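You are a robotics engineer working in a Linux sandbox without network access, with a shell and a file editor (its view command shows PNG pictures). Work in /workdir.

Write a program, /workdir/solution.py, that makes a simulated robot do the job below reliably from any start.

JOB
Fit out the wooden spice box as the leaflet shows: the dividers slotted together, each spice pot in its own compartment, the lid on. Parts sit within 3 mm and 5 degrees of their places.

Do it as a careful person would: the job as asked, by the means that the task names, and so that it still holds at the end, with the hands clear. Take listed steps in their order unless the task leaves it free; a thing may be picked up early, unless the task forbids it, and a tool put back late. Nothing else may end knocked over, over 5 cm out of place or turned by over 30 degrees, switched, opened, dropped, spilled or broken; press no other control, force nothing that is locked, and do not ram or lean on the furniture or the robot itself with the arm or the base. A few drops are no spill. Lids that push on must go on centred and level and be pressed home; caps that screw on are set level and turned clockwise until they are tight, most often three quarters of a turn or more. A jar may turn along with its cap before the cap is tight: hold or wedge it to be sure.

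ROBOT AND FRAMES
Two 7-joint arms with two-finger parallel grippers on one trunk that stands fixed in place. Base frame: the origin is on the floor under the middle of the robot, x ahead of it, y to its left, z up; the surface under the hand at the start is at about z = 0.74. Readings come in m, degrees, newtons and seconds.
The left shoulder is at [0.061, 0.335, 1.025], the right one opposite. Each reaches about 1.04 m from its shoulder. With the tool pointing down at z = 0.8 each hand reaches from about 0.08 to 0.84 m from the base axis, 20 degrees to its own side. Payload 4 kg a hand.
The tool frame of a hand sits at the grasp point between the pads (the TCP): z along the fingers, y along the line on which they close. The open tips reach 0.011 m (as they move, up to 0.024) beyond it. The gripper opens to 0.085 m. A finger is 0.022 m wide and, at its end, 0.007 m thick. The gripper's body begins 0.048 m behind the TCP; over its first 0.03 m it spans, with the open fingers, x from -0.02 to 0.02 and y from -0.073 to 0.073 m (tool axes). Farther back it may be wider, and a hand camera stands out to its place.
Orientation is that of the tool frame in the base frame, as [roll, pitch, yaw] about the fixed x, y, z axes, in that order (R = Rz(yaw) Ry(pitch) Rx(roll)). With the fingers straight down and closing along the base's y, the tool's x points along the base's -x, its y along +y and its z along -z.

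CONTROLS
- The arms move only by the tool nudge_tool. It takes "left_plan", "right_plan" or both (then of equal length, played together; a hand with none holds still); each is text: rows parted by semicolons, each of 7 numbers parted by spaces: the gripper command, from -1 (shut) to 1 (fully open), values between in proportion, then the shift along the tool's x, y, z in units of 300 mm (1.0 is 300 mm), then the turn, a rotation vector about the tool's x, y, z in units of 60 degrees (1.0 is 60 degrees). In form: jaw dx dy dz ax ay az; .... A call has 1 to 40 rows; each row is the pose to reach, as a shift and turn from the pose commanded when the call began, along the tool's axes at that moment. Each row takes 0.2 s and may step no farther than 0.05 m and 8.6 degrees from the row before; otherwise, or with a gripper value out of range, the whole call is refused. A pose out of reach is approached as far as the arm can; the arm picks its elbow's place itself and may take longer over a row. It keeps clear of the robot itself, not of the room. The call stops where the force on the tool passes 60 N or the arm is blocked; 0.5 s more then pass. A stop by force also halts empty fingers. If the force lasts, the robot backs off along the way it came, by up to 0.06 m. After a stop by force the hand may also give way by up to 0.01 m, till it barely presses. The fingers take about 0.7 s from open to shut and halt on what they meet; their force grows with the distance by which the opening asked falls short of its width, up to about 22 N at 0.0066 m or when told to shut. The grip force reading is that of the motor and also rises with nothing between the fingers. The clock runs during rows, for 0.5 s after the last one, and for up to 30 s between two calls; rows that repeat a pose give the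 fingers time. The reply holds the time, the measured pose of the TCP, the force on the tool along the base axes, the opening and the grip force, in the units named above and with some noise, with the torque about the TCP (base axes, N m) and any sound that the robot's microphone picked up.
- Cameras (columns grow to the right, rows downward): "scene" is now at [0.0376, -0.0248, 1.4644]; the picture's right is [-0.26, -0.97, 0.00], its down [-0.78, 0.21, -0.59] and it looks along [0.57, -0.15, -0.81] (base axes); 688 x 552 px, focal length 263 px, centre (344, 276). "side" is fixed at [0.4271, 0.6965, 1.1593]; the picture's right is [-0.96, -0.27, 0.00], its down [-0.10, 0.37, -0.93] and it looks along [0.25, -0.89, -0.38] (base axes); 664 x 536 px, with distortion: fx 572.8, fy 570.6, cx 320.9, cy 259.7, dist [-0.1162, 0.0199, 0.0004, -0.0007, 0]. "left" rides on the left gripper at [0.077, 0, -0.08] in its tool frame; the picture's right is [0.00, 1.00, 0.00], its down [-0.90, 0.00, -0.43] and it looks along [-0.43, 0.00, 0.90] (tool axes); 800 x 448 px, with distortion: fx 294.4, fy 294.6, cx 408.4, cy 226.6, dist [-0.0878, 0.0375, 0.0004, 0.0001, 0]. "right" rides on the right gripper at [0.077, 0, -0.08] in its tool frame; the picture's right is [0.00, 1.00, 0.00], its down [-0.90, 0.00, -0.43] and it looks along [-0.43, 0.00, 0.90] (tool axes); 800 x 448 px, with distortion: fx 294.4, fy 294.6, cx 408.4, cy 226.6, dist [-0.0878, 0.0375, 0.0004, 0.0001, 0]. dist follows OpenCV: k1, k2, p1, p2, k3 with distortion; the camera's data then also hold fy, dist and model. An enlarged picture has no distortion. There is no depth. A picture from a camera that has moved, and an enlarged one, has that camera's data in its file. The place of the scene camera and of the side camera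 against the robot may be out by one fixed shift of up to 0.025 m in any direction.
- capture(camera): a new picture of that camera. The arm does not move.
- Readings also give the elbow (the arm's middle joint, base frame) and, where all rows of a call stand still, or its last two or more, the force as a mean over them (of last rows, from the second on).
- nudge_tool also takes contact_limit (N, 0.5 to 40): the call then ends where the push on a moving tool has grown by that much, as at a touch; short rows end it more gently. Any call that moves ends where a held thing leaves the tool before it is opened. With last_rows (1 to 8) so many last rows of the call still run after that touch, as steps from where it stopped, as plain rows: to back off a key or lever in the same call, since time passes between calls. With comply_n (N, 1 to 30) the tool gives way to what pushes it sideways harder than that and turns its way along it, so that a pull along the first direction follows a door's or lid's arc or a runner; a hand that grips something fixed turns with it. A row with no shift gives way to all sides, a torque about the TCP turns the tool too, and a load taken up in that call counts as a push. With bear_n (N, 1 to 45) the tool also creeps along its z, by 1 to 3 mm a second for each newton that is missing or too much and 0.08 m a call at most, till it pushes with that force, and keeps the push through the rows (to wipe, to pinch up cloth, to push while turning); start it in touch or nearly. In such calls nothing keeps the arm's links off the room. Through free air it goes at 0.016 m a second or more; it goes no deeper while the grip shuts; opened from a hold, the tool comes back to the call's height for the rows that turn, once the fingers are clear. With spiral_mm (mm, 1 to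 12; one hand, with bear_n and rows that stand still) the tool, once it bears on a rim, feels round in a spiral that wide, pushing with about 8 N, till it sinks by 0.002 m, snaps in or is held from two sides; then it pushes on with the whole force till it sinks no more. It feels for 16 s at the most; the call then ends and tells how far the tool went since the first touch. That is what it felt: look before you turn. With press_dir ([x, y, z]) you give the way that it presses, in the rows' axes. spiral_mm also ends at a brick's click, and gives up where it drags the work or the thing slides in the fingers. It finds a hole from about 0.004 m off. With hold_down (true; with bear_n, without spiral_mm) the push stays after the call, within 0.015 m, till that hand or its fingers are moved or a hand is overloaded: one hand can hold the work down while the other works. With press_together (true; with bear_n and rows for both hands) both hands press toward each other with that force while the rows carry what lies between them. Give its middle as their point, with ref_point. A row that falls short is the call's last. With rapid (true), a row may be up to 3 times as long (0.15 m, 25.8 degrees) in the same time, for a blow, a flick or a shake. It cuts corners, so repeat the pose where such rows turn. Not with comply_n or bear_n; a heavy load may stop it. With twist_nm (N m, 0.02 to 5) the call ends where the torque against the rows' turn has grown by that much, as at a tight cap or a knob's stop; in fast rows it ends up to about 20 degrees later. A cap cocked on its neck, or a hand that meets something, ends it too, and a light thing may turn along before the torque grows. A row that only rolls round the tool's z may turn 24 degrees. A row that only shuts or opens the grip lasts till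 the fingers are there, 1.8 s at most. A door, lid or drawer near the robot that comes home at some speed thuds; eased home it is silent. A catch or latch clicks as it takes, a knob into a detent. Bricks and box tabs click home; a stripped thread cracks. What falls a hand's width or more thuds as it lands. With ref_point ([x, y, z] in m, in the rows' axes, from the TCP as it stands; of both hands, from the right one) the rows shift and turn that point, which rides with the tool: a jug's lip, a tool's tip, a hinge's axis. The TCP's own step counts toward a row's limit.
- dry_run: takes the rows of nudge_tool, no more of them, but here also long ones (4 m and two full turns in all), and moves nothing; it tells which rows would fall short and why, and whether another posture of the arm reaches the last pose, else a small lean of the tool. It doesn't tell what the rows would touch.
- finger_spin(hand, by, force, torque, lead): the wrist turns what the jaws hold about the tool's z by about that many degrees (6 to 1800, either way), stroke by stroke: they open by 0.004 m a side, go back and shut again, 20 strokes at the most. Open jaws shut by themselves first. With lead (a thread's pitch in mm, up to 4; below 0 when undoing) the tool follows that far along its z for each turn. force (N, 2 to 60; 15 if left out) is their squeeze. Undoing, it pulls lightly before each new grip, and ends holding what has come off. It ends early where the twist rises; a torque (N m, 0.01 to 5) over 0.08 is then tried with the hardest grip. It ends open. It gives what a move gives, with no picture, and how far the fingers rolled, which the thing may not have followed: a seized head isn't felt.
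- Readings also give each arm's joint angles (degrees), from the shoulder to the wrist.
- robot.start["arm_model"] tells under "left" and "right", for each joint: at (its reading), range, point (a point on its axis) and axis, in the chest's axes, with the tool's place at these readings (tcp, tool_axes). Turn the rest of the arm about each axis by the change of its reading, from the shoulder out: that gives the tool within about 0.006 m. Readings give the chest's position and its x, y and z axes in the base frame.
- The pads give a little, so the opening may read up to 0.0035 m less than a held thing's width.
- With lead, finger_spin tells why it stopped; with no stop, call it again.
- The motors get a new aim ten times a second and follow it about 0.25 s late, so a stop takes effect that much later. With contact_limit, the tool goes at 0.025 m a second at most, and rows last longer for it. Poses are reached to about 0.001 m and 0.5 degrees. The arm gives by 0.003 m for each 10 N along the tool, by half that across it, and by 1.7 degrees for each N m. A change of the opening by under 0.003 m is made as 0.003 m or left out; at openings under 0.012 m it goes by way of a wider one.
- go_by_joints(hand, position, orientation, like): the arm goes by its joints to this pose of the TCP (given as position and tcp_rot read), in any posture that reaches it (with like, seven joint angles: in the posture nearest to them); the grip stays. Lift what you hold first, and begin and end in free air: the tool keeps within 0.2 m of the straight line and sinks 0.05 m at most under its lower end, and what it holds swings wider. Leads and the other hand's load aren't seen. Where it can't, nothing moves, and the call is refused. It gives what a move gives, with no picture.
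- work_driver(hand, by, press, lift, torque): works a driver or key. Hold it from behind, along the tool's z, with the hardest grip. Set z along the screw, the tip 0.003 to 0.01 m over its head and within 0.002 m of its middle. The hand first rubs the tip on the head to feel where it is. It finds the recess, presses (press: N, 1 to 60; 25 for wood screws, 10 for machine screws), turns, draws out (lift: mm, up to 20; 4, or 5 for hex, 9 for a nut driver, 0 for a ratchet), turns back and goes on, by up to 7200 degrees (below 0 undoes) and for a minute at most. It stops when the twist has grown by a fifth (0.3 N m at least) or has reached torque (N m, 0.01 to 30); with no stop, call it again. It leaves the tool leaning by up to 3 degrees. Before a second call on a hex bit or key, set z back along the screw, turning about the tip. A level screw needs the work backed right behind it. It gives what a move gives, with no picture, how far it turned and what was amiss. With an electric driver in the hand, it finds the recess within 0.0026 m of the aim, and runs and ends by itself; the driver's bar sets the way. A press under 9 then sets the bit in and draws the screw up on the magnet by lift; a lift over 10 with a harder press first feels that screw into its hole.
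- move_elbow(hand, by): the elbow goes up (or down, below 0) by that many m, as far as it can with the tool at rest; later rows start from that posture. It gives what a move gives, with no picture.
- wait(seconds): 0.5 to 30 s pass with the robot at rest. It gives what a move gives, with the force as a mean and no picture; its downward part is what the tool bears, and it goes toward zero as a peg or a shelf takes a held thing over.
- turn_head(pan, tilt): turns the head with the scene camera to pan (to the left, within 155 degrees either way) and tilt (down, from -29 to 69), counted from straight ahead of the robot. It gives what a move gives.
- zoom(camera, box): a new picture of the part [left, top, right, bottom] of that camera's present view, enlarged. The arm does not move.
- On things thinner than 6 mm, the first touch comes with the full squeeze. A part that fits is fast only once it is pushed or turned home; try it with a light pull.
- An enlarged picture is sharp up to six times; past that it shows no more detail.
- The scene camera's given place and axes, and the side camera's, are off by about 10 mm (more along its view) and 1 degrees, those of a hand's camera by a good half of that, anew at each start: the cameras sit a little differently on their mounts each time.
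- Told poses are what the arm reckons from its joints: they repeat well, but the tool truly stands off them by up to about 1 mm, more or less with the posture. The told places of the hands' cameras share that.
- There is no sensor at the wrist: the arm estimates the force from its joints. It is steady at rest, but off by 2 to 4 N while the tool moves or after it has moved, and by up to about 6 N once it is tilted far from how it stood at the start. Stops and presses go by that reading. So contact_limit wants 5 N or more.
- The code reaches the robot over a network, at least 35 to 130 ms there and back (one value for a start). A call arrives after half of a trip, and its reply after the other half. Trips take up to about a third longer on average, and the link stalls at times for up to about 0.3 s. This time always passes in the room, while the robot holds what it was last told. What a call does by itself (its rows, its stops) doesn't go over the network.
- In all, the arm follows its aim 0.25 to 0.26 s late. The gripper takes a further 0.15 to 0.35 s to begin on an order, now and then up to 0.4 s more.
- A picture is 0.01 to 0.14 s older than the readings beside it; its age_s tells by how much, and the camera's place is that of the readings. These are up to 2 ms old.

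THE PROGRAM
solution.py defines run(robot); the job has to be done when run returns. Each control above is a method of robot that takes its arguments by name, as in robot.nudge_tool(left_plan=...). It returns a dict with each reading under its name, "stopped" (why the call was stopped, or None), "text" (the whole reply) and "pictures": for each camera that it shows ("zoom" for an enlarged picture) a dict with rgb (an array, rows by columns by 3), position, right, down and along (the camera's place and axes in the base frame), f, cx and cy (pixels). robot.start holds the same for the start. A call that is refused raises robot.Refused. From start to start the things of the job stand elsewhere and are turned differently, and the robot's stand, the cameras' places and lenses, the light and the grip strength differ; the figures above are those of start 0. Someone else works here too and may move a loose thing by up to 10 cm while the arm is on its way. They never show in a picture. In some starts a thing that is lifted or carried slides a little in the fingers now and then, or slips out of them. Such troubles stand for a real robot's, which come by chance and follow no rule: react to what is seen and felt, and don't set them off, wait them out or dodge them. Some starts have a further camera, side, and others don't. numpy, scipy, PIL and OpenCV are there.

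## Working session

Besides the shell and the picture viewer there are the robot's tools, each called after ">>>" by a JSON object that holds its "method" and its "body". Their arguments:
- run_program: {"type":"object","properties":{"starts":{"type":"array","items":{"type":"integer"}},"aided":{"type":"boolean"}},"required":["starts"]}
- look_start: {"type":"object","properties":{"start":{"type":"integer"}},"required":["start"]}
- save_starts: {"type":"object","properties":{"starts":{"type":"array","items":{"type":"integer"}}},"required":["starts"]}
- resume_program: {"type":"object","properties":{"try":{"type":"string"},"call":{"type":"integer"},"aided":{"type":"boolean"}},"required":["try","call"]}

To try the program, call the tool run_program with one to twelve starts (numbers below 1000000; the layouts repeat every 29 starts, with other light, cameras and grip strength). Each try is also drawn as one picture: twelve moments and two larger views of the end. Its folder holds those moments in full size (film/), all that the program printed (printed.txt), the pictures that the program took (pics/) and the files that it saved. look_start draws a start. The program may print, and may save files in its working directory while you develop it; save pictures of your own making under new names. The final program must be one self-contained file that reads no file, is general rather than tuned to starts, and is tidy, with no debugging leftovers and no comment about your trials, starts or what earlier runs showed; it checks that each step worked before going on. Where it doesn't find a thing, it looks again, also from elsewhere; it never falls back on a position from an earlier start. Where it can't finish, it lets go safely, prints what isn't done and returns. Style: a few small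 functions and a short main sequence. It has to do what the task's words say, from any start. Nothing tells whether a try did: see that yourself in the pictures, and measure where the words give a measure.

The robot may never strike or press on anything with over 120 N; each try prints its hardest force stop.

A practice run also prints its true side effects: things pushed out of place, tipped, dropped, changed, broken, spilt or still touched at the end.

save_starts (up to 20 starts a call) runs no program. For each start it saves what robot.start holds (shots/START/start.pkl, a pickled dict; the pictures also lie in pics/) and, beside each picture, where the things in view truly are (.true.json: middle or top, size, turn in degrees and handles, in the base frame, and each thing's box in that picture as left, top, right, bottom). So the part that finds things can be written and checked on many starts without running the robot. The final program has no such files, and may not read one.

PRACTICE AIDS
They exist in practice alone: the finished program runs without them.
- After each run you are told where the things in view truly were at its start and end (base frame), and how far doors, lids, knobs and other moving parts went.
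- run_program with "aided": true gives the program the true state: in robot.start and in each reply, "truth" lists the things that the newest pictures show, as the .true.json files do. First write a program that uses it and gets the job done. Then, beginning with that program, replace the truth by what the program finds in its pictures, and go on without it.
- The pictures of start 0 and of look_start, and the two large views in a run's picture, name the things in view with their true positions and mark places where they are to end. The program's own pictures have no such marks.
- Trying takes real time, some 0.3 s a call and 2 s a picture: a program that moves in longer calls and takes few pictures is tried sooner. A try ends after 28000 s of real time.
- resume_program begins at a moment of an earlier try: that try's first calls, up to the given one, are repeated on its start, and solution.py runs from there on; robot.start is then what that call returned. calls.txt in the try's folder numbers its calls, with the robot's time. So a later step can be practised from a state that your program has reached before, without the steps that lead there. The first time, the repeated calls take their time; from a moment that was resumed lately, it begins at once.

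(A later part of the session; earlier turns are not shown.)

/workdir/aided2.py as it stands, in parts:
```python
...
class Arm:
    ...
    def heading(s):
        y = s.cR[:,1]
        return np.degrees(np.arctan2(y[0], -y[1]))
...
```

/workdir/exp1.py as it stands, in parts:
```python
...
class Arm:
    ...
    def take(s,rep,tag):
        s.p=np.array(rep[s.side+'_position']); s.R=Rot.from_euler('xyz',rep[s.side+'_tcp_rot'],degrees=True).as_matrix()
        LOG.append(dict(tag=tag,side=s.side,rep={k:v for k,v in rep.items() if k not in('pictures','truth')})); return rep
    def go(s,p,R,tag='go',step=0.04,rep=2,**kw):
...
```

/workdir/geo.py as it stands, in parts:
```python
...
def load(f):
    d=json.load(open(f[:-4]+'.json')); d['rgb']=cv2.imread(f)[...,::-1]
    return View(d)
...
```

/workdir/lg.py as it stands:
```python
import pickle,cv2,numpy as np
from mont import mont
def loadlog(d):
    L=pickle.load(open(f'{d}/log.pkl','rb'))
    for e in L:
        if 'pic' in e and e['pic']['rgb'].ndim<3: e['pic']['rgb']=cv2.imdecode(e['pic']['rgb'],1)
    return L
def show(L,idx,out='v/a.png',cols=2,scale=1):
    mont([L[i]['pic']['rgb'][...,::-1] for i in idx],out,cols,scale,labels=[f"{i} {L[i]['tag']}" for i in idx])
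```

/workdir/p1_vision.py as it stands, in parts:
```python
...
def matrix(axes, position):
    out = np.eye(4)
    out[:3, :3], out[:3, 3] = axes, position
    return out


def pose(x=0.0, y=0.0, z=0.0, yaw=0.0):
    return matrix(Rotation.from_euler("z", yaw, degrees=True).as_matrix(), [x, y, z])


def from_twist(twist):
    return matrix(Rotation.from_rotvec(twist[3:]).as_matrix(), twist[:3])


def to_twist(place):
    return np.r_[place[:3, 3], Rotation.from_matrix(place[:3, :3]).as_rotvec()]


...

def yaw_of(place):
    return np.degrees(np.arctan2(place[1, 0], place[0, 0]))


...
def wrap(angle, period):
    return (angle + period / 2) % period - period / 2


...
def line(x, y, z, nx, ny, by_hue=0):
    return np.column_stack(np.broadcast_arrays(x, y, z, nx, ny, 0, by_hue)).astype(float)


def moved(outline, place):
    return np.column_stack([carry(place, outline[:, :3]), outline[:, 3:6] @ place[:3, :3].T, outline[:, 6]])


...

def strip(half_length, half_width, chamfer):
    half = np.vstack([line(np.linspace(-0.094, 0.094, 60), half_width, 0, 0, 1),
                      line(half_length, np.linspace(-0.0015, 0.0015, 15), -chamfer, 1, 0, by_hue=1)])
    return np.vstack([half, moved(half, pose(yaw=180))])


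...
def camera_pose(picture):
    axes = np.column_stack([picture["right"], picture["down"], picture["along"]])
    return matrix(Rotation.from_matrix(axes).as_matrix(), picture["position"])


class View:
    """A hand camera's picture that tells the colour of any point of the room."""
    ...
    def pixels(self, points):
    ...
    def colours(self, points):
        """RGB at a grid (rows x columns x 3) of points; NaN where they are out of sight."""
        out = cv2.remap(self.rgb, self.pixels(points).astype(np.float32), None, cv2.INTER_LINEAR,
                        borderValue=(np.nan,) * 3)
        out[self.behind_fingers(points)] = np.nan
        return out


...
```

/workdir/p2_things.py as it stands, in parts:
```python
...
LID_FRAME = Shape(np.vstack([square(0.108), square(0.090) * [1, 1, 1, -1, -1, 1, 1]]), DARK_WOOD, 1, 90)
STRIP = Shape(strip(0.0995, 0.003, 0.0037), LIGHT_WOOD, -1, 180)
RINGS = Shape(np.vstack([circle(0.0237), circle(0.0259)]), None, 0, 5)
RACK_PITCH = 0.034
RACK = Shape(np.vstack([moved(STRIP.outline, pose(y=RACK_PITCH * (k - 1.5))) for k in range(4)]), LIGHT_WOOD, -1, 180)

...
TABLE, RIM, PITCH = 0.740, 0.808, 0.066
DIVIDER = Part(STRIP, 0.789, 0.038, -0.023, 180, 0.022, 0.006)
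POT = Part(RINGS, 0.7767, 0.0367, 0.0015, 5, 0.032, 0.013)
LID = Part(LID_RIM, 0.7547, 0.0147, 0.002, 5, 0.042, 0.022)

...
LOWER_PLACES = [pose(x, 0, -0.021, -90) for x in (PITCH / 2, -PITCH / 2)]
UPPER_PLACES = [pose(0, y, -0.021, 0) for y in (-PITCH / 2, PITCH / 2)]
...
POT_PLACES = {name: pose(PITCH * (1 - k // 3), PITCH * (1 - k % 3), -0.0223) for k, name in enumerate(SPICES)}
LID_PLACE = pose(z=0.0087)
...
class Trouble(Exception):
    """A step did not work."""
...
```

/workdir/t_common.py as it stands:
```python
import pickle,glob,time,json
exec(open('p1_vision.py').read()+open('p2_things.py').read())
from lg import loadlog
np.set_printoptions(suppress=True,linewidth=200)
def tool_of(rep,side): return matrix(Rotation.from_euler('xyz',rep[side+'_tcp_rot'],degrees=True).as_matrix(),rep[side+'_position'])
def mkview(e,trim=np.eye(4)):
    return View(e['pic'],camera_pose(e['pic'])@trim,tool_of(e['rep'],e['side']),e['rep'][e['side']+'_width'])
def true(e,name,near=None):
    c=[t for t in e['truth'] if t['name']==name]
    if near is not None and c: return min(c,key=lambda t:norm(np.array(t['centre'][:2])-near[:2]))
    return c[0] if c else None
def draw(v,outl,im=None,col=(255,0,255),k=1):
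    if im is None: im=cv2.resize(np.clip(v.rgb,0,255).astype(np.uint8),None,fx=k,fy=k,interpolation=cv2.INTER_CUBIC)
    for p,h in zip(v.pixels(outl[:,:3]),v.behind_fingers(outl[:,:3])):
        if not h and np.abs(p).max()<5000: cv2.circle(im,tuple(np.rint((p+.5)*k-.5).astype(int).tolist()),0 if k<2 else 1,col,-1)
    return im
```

View /workdir/v/a.png

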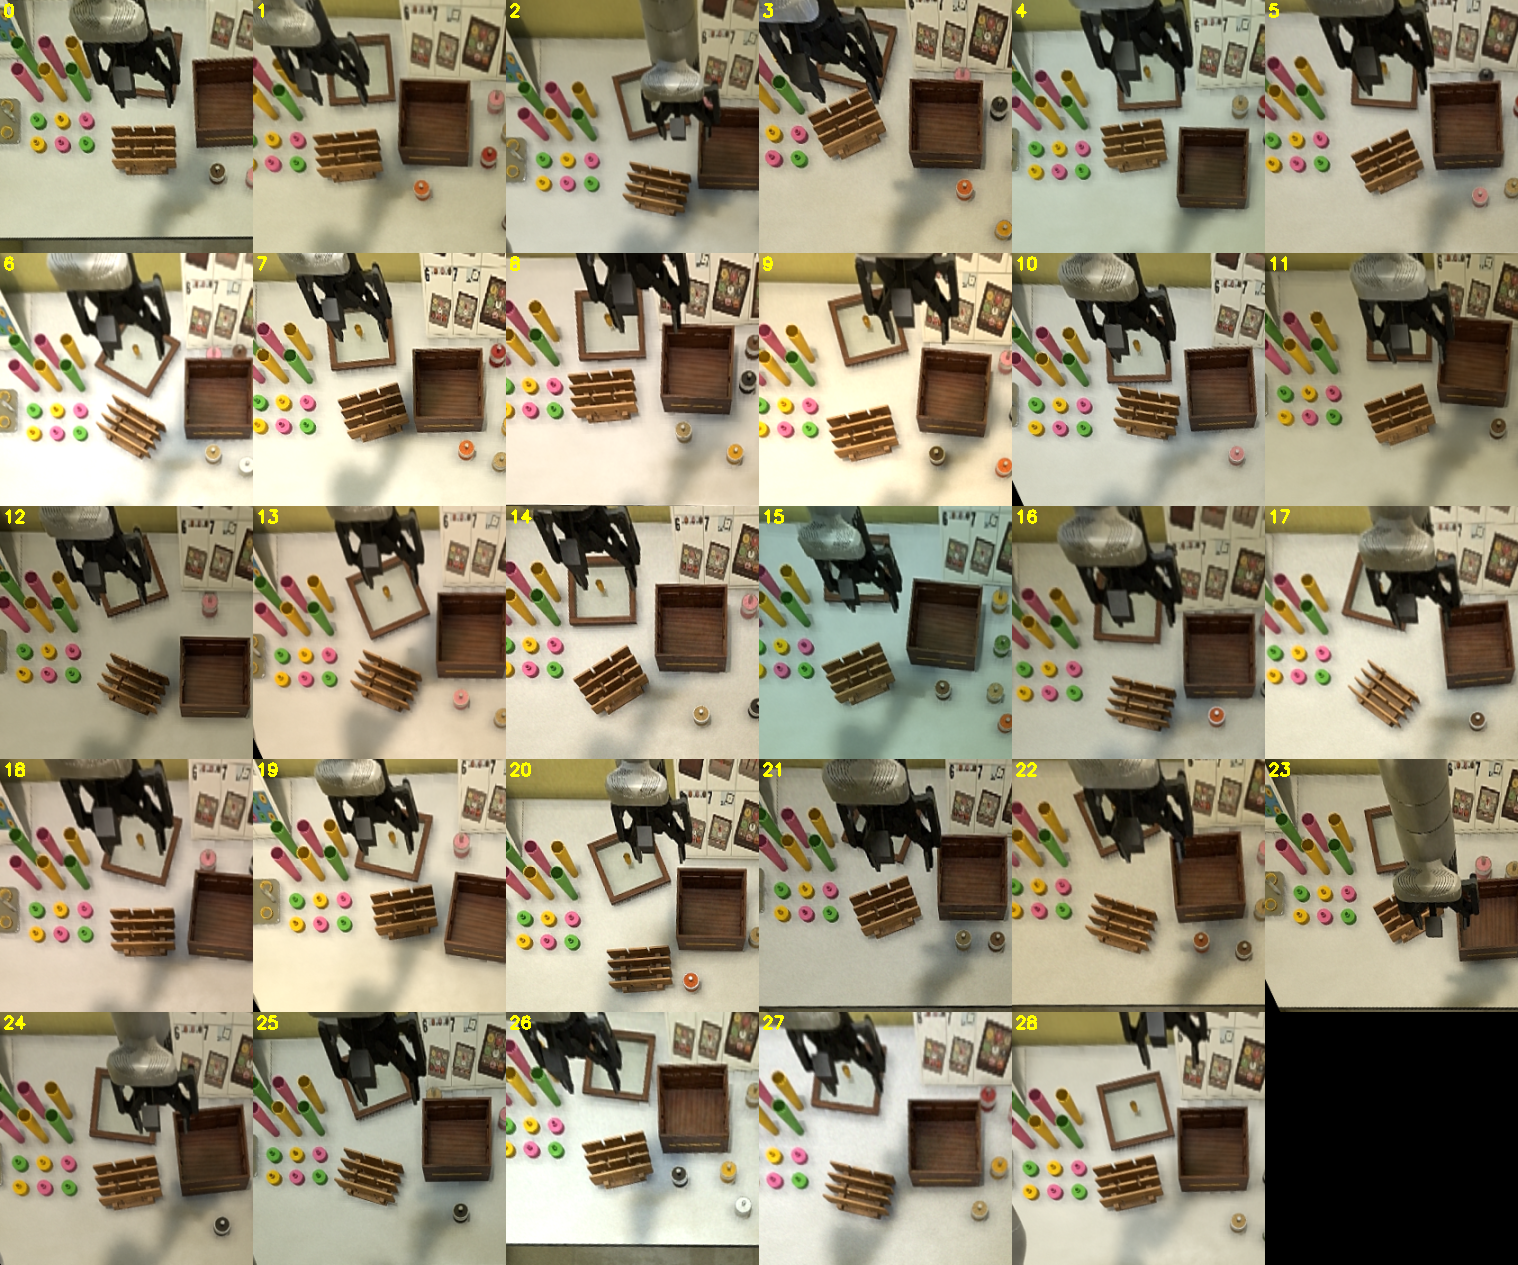

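```bash
cd /workdir && python3 - <<'E'
import re
s=open('p1_vision.py').read()
s=s.replace('''def strip(half_length, half_width, chamfer):
    half = np.vstack([line(np.linspace(-0.094, 0.094, 60), half_width, 0, 0, 1),
                      line(half_length, np.linspace(-0.0015, 0.0015, 15), -chamfer, 1, 0, by_hue=1)])
''','''def strip(side_points, end_points):
    half = np.vstack([line(np.linspace(-0.094, 0.094, side_points), 0.003, 0, 0, 1),
                      line(0.0995, np.linspace(-0.0015, 0.0015, end_points), -0.0037, 1, 0, by_hue=1)])
''')
s=s.replace('''def yaw_of(place):''','''def at_height(place, z):
    return pose(z=z - place[2, 3]) @ place


def yaw_of(place):''')
open('p1_vision.py','w').write(s)
s=open('p2_things.py').read()
s=s.replace('strip(0.0995, 0.003, 0.0037)','strip(40, 25)').replace('moved(STRIP.outline, pose(y=RACK','moved(strip(60, 15), pose(y=RACK')
s=s.replace('180, 0.022, 0.006)','180, 0.020, 0.006)').replace('5, 0.032, 0.013)','5, 0.026, 0.013)').replace('5, 0.042, 0.022)','5, 0.036, 0.022)')
open('p2_things.py','w').write(s)
E
cat > p3_arm.py <<'E'


# ---------------------------------------------------------------- the arms

FINGERS, WRIST = 0.0235, 0.333  # from the finger tips back to the TCP, and to the wrist
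CLEAR = 0.90                    # a height of the TCP at which the fingers pass over all things of the job
FRONT = 0.76                    # the leaflet stands behind this x
LEANS = np.arange(26, 44)
TURNS = np.arange(0, 360, 5)


def hand(x, y, z, heading, lean):
    """The tool pose with the finger tips at a point, leaning forward toward the heading."""
    axes = Rotation.from_euler("ZYX", [heading, -lean, 180], degrees=True).as_matrix()
    return matrix(axes, np.array([x, y, z]) - FINGERS * axes[:, 2])


class Arm:
    def __init__(self, robot, side, home):
        self.robot, self.side, self.home = robot, side, home
        self.opening = 0.085
        self.read(robot.start)
        self.camera_to_tool = inv(camera_pose(robot.start["pictures"][side])) @ self.tool
        self.trim = np.eye(4)

    def read(self, reply):
        turn = Rotation.from_euler("xyz", reply[self.side + "_tcp_rot"], degrees=True)
        self.tool = matrix(turn.as_matrix(), reply[self.side + "_position"])
        self.width = reply[self.side + "_width"]
        return reply.get("stopped")

    def unfold(self):
        """Swings the hand round to its home, with the camera in front."""
        angles = Rotation.from_matrix(self.home[:3, :3]).as_euler("xyz", degrees=True)
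        self.read(self.robot.go_by_joints(hand=self.side, position=self.home[:3, 3].tolist(),
                                          orientation=angles.tolist(), like=[0, 0, 0, 110, 0, 50, 0]))

    def move(self, goal, step=0.04, **options):
        """Goes straight to a pose. Tells whether it ended at a touch, if contact_limit is given."""
        twist = to_twist(inv(self.tool) @ goal)
        count = int(max(norm(twist[:3]) / step, norm(twist[3:]) / 0.13)) + 1
        shares = np.minimum(np.arange(1, count + 3) / count, 1)
        rows = ["%.4f " % (self.opening / 0.0425 - 1) + " ".join("%.5f" % value for value in row)
                for row in np.outer(shares, twist / np.repeat([0.3, np.pi / 3], 3))]
        stopped = self.read(self.robot.nudge_tool(**{self.side + "_plan": "; ".join(rows)}, **options))
        if stopped and not (options and "as was asked" in stopped):
            raise Trouble(f"the {self.side} arm stopped: {stopped}")
        return bool(stopped)

    def set_fingers(self, opening):
        self.opening = opening
        self.move(self.tool)

    def lower(self, depth, force):
        return self.move(pose(z=-depth) @ self.tool, step=0.004, contact_limit=force)

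    def settle(self, goal):
        """Goes to a pose and takes up the arm's backlash there."""
        self.move(goal, step=0.015)
        for _ in range(8):
            error = to_twist(inv(self.tool) @ goal)
            if norm(error[:3]) < 0.00025 and norm(error[3:]) < 0.002:
                return
            self.move(self.tool @ from_twist(0.6 * error))

    def travel(self, goal, front=FRONT):
        """Goes to a pose over the things on the table; sideways only before the line x = front."""
        if self.tool[2, 3] < min(goal[2, 3], CLEAR) - 0.005:
            self.move(at_height(self.tool, min(goal[2, 3], CLEAR)), step=0.02)
        if abs(self.tool[1, 3] - goal[1, 3]) > 0.05:
            for end in (self.tool, goal):
                if end[0, 3] > front:
                    self.move(pose(x=front - end[0, 3]) @ end)
        self.move(goal)

    def park(self):
        if norm((self.tool - self.home)[:3, 3]) > 0.01:
            self.travel(self.home)

    def view_of(self, reply, name):
        picture = reply["pictures"][name]
        told = camera_pose(picture)
        return View(picture, told @ self.trim, told @ self.camera_to_tool, self.width)

    def look(self, details=()):
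        """A picture of the hand's camera, and an enlarged one of each of the given points that it shows."""
        views = [self.view_of(self.robot.capture(camera=self.side), self.side)]
        corner = np.array(views[0].rgb.shape[1::-1]) - (160, 90)
        for point in details:
            if np.isfinite(views[0].colours(point[None, None])).all():
                left, top = np.clip(views[0].pixels(point) - (80, 45), 0, corner).astype(int).tolist()
                reply = self.robot.zoom(camera=self.side, box=[left, top, left + 160, top + 90])
                views.append(self.view_of(reply, "zoom"))
        return views

    def strain(self, place, headings):
        """How awkward it is to take something at a place, for each lean (rows) and heading (columns)."""
        right = self.side == "right"
        headings, leans = wrap(headings, 360), LEANS[:, None]
        h, l = np.radians(headings), np.radians(leans)
        x = place[0, 3] - WRIST * np.sin(l) * np.cos(h) - 0.061
        y = place[1, 3] - WRIST * np.sin(l) * np.sin(h) - (-0.335 if right else 0.335)
        z = WRIST * np.cos(l) - 1.025
        swing = headings - np.degrees(np.arctan2(y, x))
        limits = [norm([x, y, 0 * x + z + 0.88], axis=0) - 0.70, 0.31 - norm([x, y, 0 * x + z + 0.77], axis=0),
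                  0.14 - x, (np.abs(headings + (25 if right else 45)) - (75 if right else 87)) / 500]
        if right:  # a wall runs along this side: keep the elbow and the camera in
            limits += [0.0019 * np.maximum(swing + 45, 0) - 0.6 * y - 0.045,
                       (place[1, 3] < -0.36) * (33 - leans) / 500]
        return (200 * sum(np.maximum(limit, 0) for limit in limits)
                + ((swing + 25 * right) / 90) ** 2 + (leans - LEANS[0]) / 30)


def plan_grasp(arm, part, source, goal):
    """The easiest way to carry a part: its strain, the tool's pose on the part, and the part's turn at the goal."""
    first, last = yaw_of(source) + TURNS, yaw_of(goal) + TURNS
    allowed = (TURNS[:, None] % part.grip_period == 0) & ((TURNS[:, None] - TURNS) % part.shape.period == 0)
    cost = (arm.strain(source, first)[:, :, None] + arm.strain(goal, last)[:, None]
            + np.where(allowed, (wrap(first[:, None] - last, 360) / 120) ** 2, np.inf))
    lean, start, end = np.unravel_index(cost.argmin(), cost.shape)
    tips = part.grip + 0.011 * np.sin(np.radians(LEANS[lean]))
    return cost.min(), pose(yaw=TURNS[start]) @ hand(0.005, 0, tips, 0, LEANS[lean]), pose(yaw=TURNS[end] - TURNS[start])
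E
cat > t_plan.py <<'E'
from t_common import *
exec(open('p3_arm.py').read())
class A(Arm):
    def __init__(s,side): s.side=side
L,R=A('left'),A('right')
def truth(s):
    T={}
    for f in glob.glob(f'shots/{s}/pics/*.true.json'):
        d=json.load(open(f)); d=d if isinstance(d,list) else d.get('things',d)
        for t in d: T[t['name'],tuple(t['centre'])]=t
    return list(T.values())
if __name__=='__main__':
  for s in range(29):
    T=truth(s);b=[t for t in T if t['name']=='spice box'][0];B=pose(*b['centre'][:2],RIM,wrap(b['yaw'],90));out=f'{s:2d} '
    for t in T:
        S=pose(*t['centre'],t['yaw'])
        if t['name']=='slotted divider': jobs=[(DIVIDER,p) for p in (LOWER_PLACES if t['tilt']<90 else UPPER_PLACES)]
        elif t['name']=='glazed lid': jobs=[(LID,LID_PLACE)]
        elif t['name'].endswith(' pot'): jobs=[(POT,POT_PLACES[t['name'][:-4]])]
        else: continue
        for part,spot in jobs:
            res=[plan_grasp(a,part,S,B@spot) for a in(L,R)];k=int(np.argmin([r[0] for r in res]));c,g,turn=res[k]
            if c>1.8 or (k==0)==(part is POT) or part is LID: out+=' %s%s(%.2f,%.2f) c%.1f/%.1f h%.0f>%.0f l%.0f;'%('LR'[k],t['name'][:5],*t['centre'][:2],c,res[1-k][0],yaw_of(S@g),yaw_of(B@spot@turn@g),np.degrees(np.arcsin(g[2,0])))
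    print(out)
E
python3 t_plan.py
```

```text
 0  Lslott(0.52,0.19) c1.8/17.7 h-89>3 l26; Lslott(0.55,0.19) c2.7/39.6 h-89>-87 l40; Lslott(0.59,0.19) c1.8/17.7 h-89>3 l26; Lslott(0.62,0.19) c2.7/39.6 h-89>-87 l40; Lcoria(0.46,-0.44) c0.6/0.9 h-59>-42 l34; Lglaze(0.86,0.19) c0.1/10.2 h-27>-17 l26;
 1  Lslott(0.55,0.31) c1.9/49.6 h-83>-91 l26; Lslott(0.55,0.31) c1.9/46.7 h-83>-91 l26; Lslott(0.62,0.32) c1.9/60.5 h-83>-91 l26; Lslott(0.62,0.32) c1.9/57.8 h-83>-91 l26; Lcumin(0.36,-0.21) c0.1/0.9 h-53>-31 l26; Lmace (0.46,0.08) c0.0/0.0 h-31>-31 l26; Lglaze(0.86,0.29) c0.0/19.7 h-10>-16 l26;
 2  Lslott(0.42,0.17) c2.2/12.0 h-102>-1 l26; Lslott(0.42,0.17) c2.2/12.0 h-102>-1 l26; Lslott(0.49,0.16) c2.2/12.1 h-102>-1 l26; Lslott(0.49,0.16) c2.1/12.1 h-102>-1 l26; Lchill(0.44,-0.31) c0.0/0.4 h-52>-41 l26; Lsalt (0.36,-0.42) c0.0/1.8 h-64>-46 l26; Lcumin(0.38,-0.20) c0.0/0.7 h-54>-41 l26; Lglaze(0.78,0.19) c0.0/0.8 h-15>-31 l26;
 3  Lturme(0.33,-0.16) c0.1/0.8 h-55>-30 l26; Lsalt (0.56,-0.36) c0.4/0.5 h-47>-35 l32; Lmusta(0.71,-0.14) c0.0/0.0 h-38>-35 l26; Lcumin(0.43,-0.24) c0.0/0.4 h-51>-30 l26; Lrock (0.80,-0.03) c0.0/0.0 h-26>-30 l26; Lmace (0.45,-0.04) c0.0/0.0 h-43>-40 l26; Lglaze(0.89,0.31) c0.3/27.6 h-14>0 l27;
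 4  Lturme(0.60,-0.28) c0.0/0.0 h-44>-32 l26; Lcoria(0.75,-0.09) c0.0/0.0 h-32>-37 l26; Lsalt (0.45,-0.29) c0.0/0.3 h-52>-37 l26; Lmusta(0.65,-0.19) c0.0/0.0 h-44>-42 l26; Lmace (0.43,-0.41) c0.1/1.4 h-61>-47 l28; Lglaze(0.87,0.22) c0.1/12.2 h-22>-27 l26;
 5  Lchill(0.71,-0.17) c0.0/0.0 h-36>-29 l26; Lcoria(0.45,-0.14) c0.0/0.0 h-49>-34 l26; Lsalt (0.52,-0.30) c0.0/0.0 h-48>-34 l26; Lcumin(0.64,-0.20) c0.0/0.0 h-37>-29 l26; Lglaze(0.84,0.27) c0.1/13.7 h-20>-14 l26;
 6  Lslott(0.46,0.28) c3.3/4.4 h-120>0 l26; Lslott(0.46,0.28) c3.3/4.4 h-120>0 l26; Lslott(0.49,0.26) c2.6/14.4 h-120>-90 l26; Lslott(0.49,0.26) c2.6/7.1 h-120>-90 l26; Lslott(0.52,0.25) c3.2/4.4 h-120>0 l26; Lslott(0.52,0.25) c3.1/4.4 h-120>0 l26; Lslott(0.55,0.23) c2.5/14.5 h-120>-90 l26; Lslott(0.55,0.23) c2.4/7.2 h-120>-90 l26; Lturme(0.43,-0.33) c0.0/0.6 h-55>-35 l26; Lcoria(0.42,-0.01) c0.0/0.0 h-45>-40 l26; Lsalt (0.38,-0.12) c0.0/0.3 h-54>-40 l26; Lmusta(0.54,-0.21) c0.0/0.0 h-44>-40 l26; Lcumin(0.75,-0.10) c0.0/0.0 h-34>-35 l26; Lmace (0.41,-0.21) c0.0/0.5 h-56>-45 l26; Lglaze(0.77,0.24) c0.4/1.6 h10>-50 l26;
 7  Lchill(0.73,-0.14) c0.0/0.0 h-32>-29 l26; Lcoria(0.38,-0.15) c0.0/0.5 h-54>-39 l26; Lsalt (0.36,-0.32) c0.1/1.3 h-58>-39 l26; Lcumin(0.61,-0.22) c0.0/0.0 h-41>-29 l26; Lrock (0.38,-0.24) c0.0/0.9 h-58>-39 l26; Lmace (0.41,-0.04) c0.0/0.0 h-44>-39 l26; Lglaze(0.80,0.31) c0.1/14.3 h-14>-19 l26;
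 8  Lslott(0.54,0.32) c1.8/20.2 h-84>-2 l26; Lslott(0.57,0.32) c1.9/53.9 h-84>-92 l26; Lslott(0.57,0.32) c1.9/46.4 h-84>-92 l26; Lslott(0.60,0.32) c1.8/24.9 h-84>-2 l26; Lslott(0.64,0.33) c1.9/64.7 h-84>-92 l26; Lslott(0.64,0.33) c1.9/57.5 h-84>-92 l26; Lturme(0.41,-0.10) c0.0/0.1 h-46>-27 l26; Lcoria(0.47,0.07) c0.0/0.0 h-34>-32 l26; Lmusta(0.63,-0.14) c0.0/0.0 h-38>-32 l26; Lmace (0.47,-0.23) c0.0/0.2 h-48>-37 l26; Lglaze(0.82,0.31) c0.0/16.2 h-12>-17 l26;
 9  Lslott(0.46,0.30) c1.8/41.6 h-76>-95 l26; Lslott(0.46,0.30) c1.8/32.9 h-76>-95 l26; Lslott(0.53,0.32) c1.8/48.6 h-76>-95 l26; Lslott(0.53,0.32) c1.8/39.9 h-76>-95 l26; Lcoria(0.36,-0.26) c0.0/0.9 h-55>-40 l26; Lmusta(0.55,-0.19) c0.0/0.0 h-43>-40 l26; Lrock (0.72,-0.16) c0.0/0.0 h-38>-35 l26; Lmace (0.37,-0.15) c0.0/0.5 h-53>-40 l26; Lglaze(0.84,0.30) c0.0/18.0 h-5>-25 l26;
10  Lslott(0.49,0.23) c2.3/13.3 h-99>4 l26; Lslott(0.49,0.23) c2.3/13.3 h-99>4 l26; Lslott(0.53,0.22) c1.9/27.0 h-99>-86 l26; Lslott(0.53,0.22) c1.8/16.7 h-99>-86 l26; Lslott(0.56,0.22) c2.3/13.3 h-99>4 l26; Lslott(0.56,0.22) c2.2/13.4 h-99>4 l26; Lslott(0.60,0.21) c1.8/27.0 h-99>-86 l26; Lturme(0.30,-0.22) c0.1/1.4 h-58>-31 l26; Lmusta(0.44,-0.22) c0.0/0.3 h-52>-41 l26; Lrock (0.41,-0.07) c0.0/0.0 h-49>-41 l26; Lglaze(0.77,0.26) c0.1/1.8 h-23>-21 l26;
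11  Lslott(0.53,0.21) c4.6/51.1 h-71>-95 l43; Lslott(0.59,0.23) c4.6/60.5 h-71>-95 l43; Lchill(0.45,-0.40) c0.2/1.0 h-56>-35 l28; Lmusta(0.42,-0.20) c0.0/0.4 h-52>-40 l26; Lglaze(0.84,0.22) c0.0/8.2 h-16>-20 l26;
12  Lslott(0.46,0.25) c2.9/7.3 h-113>-1 l26; Lslott(0.46,0.25) c2.9/7.4 h-113>-1 l26; Lslott(0.49,0.24) c2.3/10.2 h-113>-91 l26; Lslott(0.49,0.24) c2.2/10.3 h-113>-91 l26; Lslott(0.52,0.22) c2.8/7.4 h-113>-1 l26; Lslott(0.52,0.22) c2.8/7.4 h-113>-1 l26; Lslott(0.55,0.21) c2.2/10.3 h-113>-91 l26; Lslott(0.55,0.21) c2.1/10.4 h-113>-91 l26; Lmusta(0.61,-0.24) c0.0/0.0 h-45>-46 l26; Lcumin(0.46,-0.37) c0.0/1.1 h-55>-41 l26; Lmace (0.47,-0.28) c0.0/0.2 h-53>-51 l26; Lglaze(0.88,0.26) c0.0/19.8 h-10>-31 l26;
13  Lslott(0.43,0.26) c2.9/7.3 h-113>-1 l26; Lslott(0.43,0.26) c2.9/7.3 h-113>-1 l26; Lslott(0.46,0.25) c2.4/20.2 h-113>-91 l26; Lslott(0.46,0.25) c2.3/10.4 h-113>-91 l26; Lslott(0.49,0.23) c2.8/7.4 h-113>-1 l26; Lslott(0.49,0.23) c2.7/7.4 h-113>-1 l26; Lslott(0.52,0.22) c2.3/20.2 h-113>-91 l26; Lslott(0.52,0.22) c2.2/10.5 h-113>-91 l26; Lchill(0.68,-0.20) c0.0/0.0 h-40>-31 l26; Lcoria(0.36,-0.14) c0.0/0.5 h-52>-41 l26; Lcumin(0.33,-0.28) c0.1/1.5 h-59>-36 l26; Lrock (0.42,0.00) c0.0/0.0 h-42>-36 l26; Lmace (0.55,-0.34) c0.0/0.0 h-52>-46 l26; Lglaze(0.77,0.24) c0.0/1.1 h-7>-31 l26;
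14  Lcoria(0.40,0.01) c0.0/0.0 h-43>-30 l26; Lmusta(0.43,-0.17) c0.0/0.2 h-50>-35 l26; Lcumin(0.44,-0.26) c0.1/0.5 h-51>-30 l26; Lmace (0.54,-0.37) c0.4/0.5 h-52>-40 l31; Lglaze(0.81,0.34) c0.1/18.3 h-13>-15 l26;
15  Lsalt (0.60,-0.26) c0.0/0.0 h-45>-31 l26; Lmusta(0.50,-0.41) c0.6/0.7 h-51>-36 l34; Lmace (0.37,-0.18) c0.0/0.6 h-57>-41 l26; Lglaze(0.88,0.32) c0.0/26.9 h-10>-16 l26;
16  Lslott(0.41,0.23) c2.4/11.5 h-103>0 l26; Lslott(0.41,0.23) c2.4/11.5 h-103>0 l26; Lslott(0.44,0.22) c2.0/21.8 h-103>-90 l26; Lslott(0.44,0.22) c2.0/14.5 h-103>-90 l26; Lslott(0.47,0.21) c2.4/11.6 h-103>0 l26; Lslott(0.47,0.21) c2.3/11.6 h-103>0 l26; Lslott(0.51,0.20) c1.9/21.9 h-103>-90 l26; Lslott(0.51,0.20) c1.9/14.6 h-103>-90 l26; Lchill(0.31,-0.21) c0.0/1.3 h-59>-40 l26; Lcoria(0.40,-0.28) c0.0/0.8 h-55>-40 l26; Lsalt (0.58,-0.28) c0.0/0.0 h-47>-40 l26; Lmace (0.41,-0.02) c0.0/0.0 h-43>-45 l26; Lglaze(0.77,0.26) c0.1/2.8 h-24>-20 l26;
17  Rslott(0.44,0.30) c1.8/3.8 h54>7 l26; Rslott(0.44,0.30) c1.8/3.8 h54>7 l26; Lslott(0.47,0.28) c2.8/17.1 h-126>-83 l26; Lslott(0.47,0.28) c2.8/6.3 h-126>-83 l26; Rslott(0.49,0.26) c1.8/3.7 h54>7 l26; Rslott(0.49,0.26) c1.8/3.6 h54>7 l26; Lslott(0.52,0.24) c2.7/17.1 h-126>-83 l26; Lslott(0.52,0.24) c2.6/6.3 h-126>-83 l26; Lsalt (0.51,-0.39) c0.4/0.7 h-53>-38 l31; Lmusta(0.80,0.05) c0.0/0.1 h-22>-33 l26; Lrock (0.61,-0.21) c0.0/0.0 h-41>-38 l26; Lmace (0.37,-0.21) c0.0/0.7 h-57>-43 l26; Lglaze(0.84,0.30) c0.3/18.2 h-29>-8 l26;
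18  Lsalt (0.57,-0.26) c0.0/0.0 h-48>-41 l26; Lmusta(0.71,-0.17) c0.0/0.0 h-41>-46 l26; Lcumin(0.43,-0.25) c0.0/0.5 h-55>-41 l26; Lmace (0.43,-0.39) c0.0/1.3 h-61>-51 l26; Lglaze(0.78,0.20) c0.2/1.1 h-30>-21 l26;
19  Lturme(0.37,-0.21) c0.0/0.8 h-55>-39 l26; Lcarda(0.43,-0.44) c0.4/1.3 h-57>-39 l32; Lmace (0.56,-0.25) c0.0/0.0 h-49>-49 l26; Lglaze(0.81,0.22) c0.1/4.8 h-29>-24 l26;
20  Lslott(0.35,0.20) c6.7/12.8 h-85>0 l26; Lslott(0.35,0.20) c6.7/12.8 h-85>0 l26; Lchill(0.40,-0.26) c0.0/0.7 h-53>-35 l26; Lcarda(0.41,-0.40) c0.1/1.5 h-58>-35 l26; Lmusta(0.49,-0.26) c0.0/0.0 h-49>-40 l26; Lglaze(0.77,0.25) c0.0/1.2 h-7>-30 l26;
21  Lslott(0.59,0.24) c1.9/60.1 h-69>-90 l33; Lslott(0.65,0.27) c2.0/71.2 h-69>-90 l33; Lcoria(0.50,-0.00) c0.0/0.0 h-38>-35 l26; Lglaze(0.91,0.26) c0.6/24.5 h-16>5 l30;
22  Lslott(0.50,0.30) c2.8/9.8 h-107>4 l26; Lslott(0.50,0.30) c2.8/9.8 h-107>4 l26; Lslott(0.53,0.29) c2.4/37.4 h-107>-86 l26; Lslott(0.53,0.29) c2.3/26.9 h-107>-86 l26; Lslott(0.56,0.28) c2.7/9.9 h-107>4 l26; Lslott(0.56,0.28) c2.7/9.9 h-107>4 l26; Lslott(0.59,0.27) c2.3/37.4 h-107>-86 l26; Lslott(0.59,0.27) c2.2/26.9 h-107>-86 l26; Lmace (0.49,0.04) c0.0/0.0 h-37>-36 l26; Lglaze(0.91,0.31) c0.4/30.7 h-6>-26 l31;
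23  Lmusta(0.48,-0.30) c0.0/0.1 h-54>-46 l26; Lglaze(0.87,0.21) c0.1/12.4 h-23>-31 l26;
24  Lturme(0.60,-0.23) c0.0/0.0 h-43>-29 l26; Lcoria(0.45,-0.21) c0.0/0.2 h-53>-39 l26; Lmusta(0.37,-0.06) c0.0/0.1 h-48>-39 l26; Lcumin(0.35,-0.23) c0.0/1.1 h-57>-39 l26; Lrock (0.50,-0.33) c0.0/0.1 h-54>-44 l26; Lglaze(0.76,0.25) c0.2/1.4 h-27>-14 l26;
25  Lslott(0.49,0.32) c2.8/9.8 h-107>0 l26; Lslott(0.49,0.32) c2.8/9.8 h-107>0 l26; Lslott(0.52,0.31) c2.5/33.8 h-107>-90 l26; Lslott(0.52,0.31) c2.5/24.1 h-107>-90 l26; Lslott(0.55,0.30) c2.7/9.9 h-107>0 l26; Lslott(0.55,0.30) c2.7/9.9 h-107>0 l26; Lslott(0.58,0.29) c2.4/34.3 h-107>-90 l26; Lslott(0.58,0.29) c2.4/24.6 h-107>-90 l26; Lcoria(0.79,0.10) c0.0/0.3 h-21>-30 l26; Lmusta(0.41,0.01) c0.0/0.0 h-41>-35 l26; Lcumin(0.61,-0.19) c0.0/0.0 h-40>-30 l26; Lrock (0.72,-0.14) c0.0/0.0 h-34>-30 l26; Lglaze(0.88,0.30) c0.0/24.9 h-5>-25 l26;
26  Lslott(0.54,0.27) c2.3/56.7 h-77>-89 l33; Lslott(0.61,0.29) c2.3/68.1 h-77>-89 l33; Lturme(0.52,-0.08) c0.0/0.2 h-38>-24 l26; Lsalt (0.41,-0.12) c0.0/0.2 h-49>-29 l26; Lmusta(0.51,0.08) c0.0/0.0 h-27>-29 l26; Lrock (0.48,-0.27) c0.0/0.1 h-48>-34 l26; Lglaze(0.88,0.28) c0.1/21.9 h-17>-9 l26;
27  Lslott(0.41,0.30) c2.7/11.5 h-103>0 l26; Lslott(0.41,0.30) c2.6/11.5 h-103>0 l26; Lslott(0.44,0.29) c2.3/28.1 h-103>-90 l26; Lslott(0.44,0.29) c2.3/18.9 h-103>-90 l26; Lslott(0.47,0.28) c2.6/11.6 h-103>0 l26; Lslott(0.47,0.28) c2.5/11.6 h-103>0 l26; Lslott(0.51,0.28) c2.2/28.2 h-103>-90 l26; Lslott(0.51,0.28) c2.2/18.9 h-103>-90 l26; Lchill(0.74,-0.11) c0.0/0.0 h-34>-30 l26; Lcoria(0.40,-0.09) c0.0/0.1 h-48>-35 l26; Lsalt (0.40,-0.24) c0.0/0.6 h-54>-35 l26; Lmusta(0.56,-0.27) c0.0/0.0 h-50>-40 l26; Lglaze(0.82,0.33) c0.1/19.5 h-23>-15 l26;
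28  Lturme(0.61,-0.27) c0.0/0.0 h-42>-29 l26; Lcoria(0.38,-0.08) c0.0/0.1 h-51>-39 l26; Lcarda(0.35,-0.19) c0.1/0.9 h-53>-34 l26; Lsalt (0.43,-0.39) c0.0/1.2 h-58>-39 l26; Lmace (0.51,-0.28) c0.0/0.0 h-53>-44 l26; Lglaze(0.76,0.25) c0.0/1.1 h-12>-24 l26;
```

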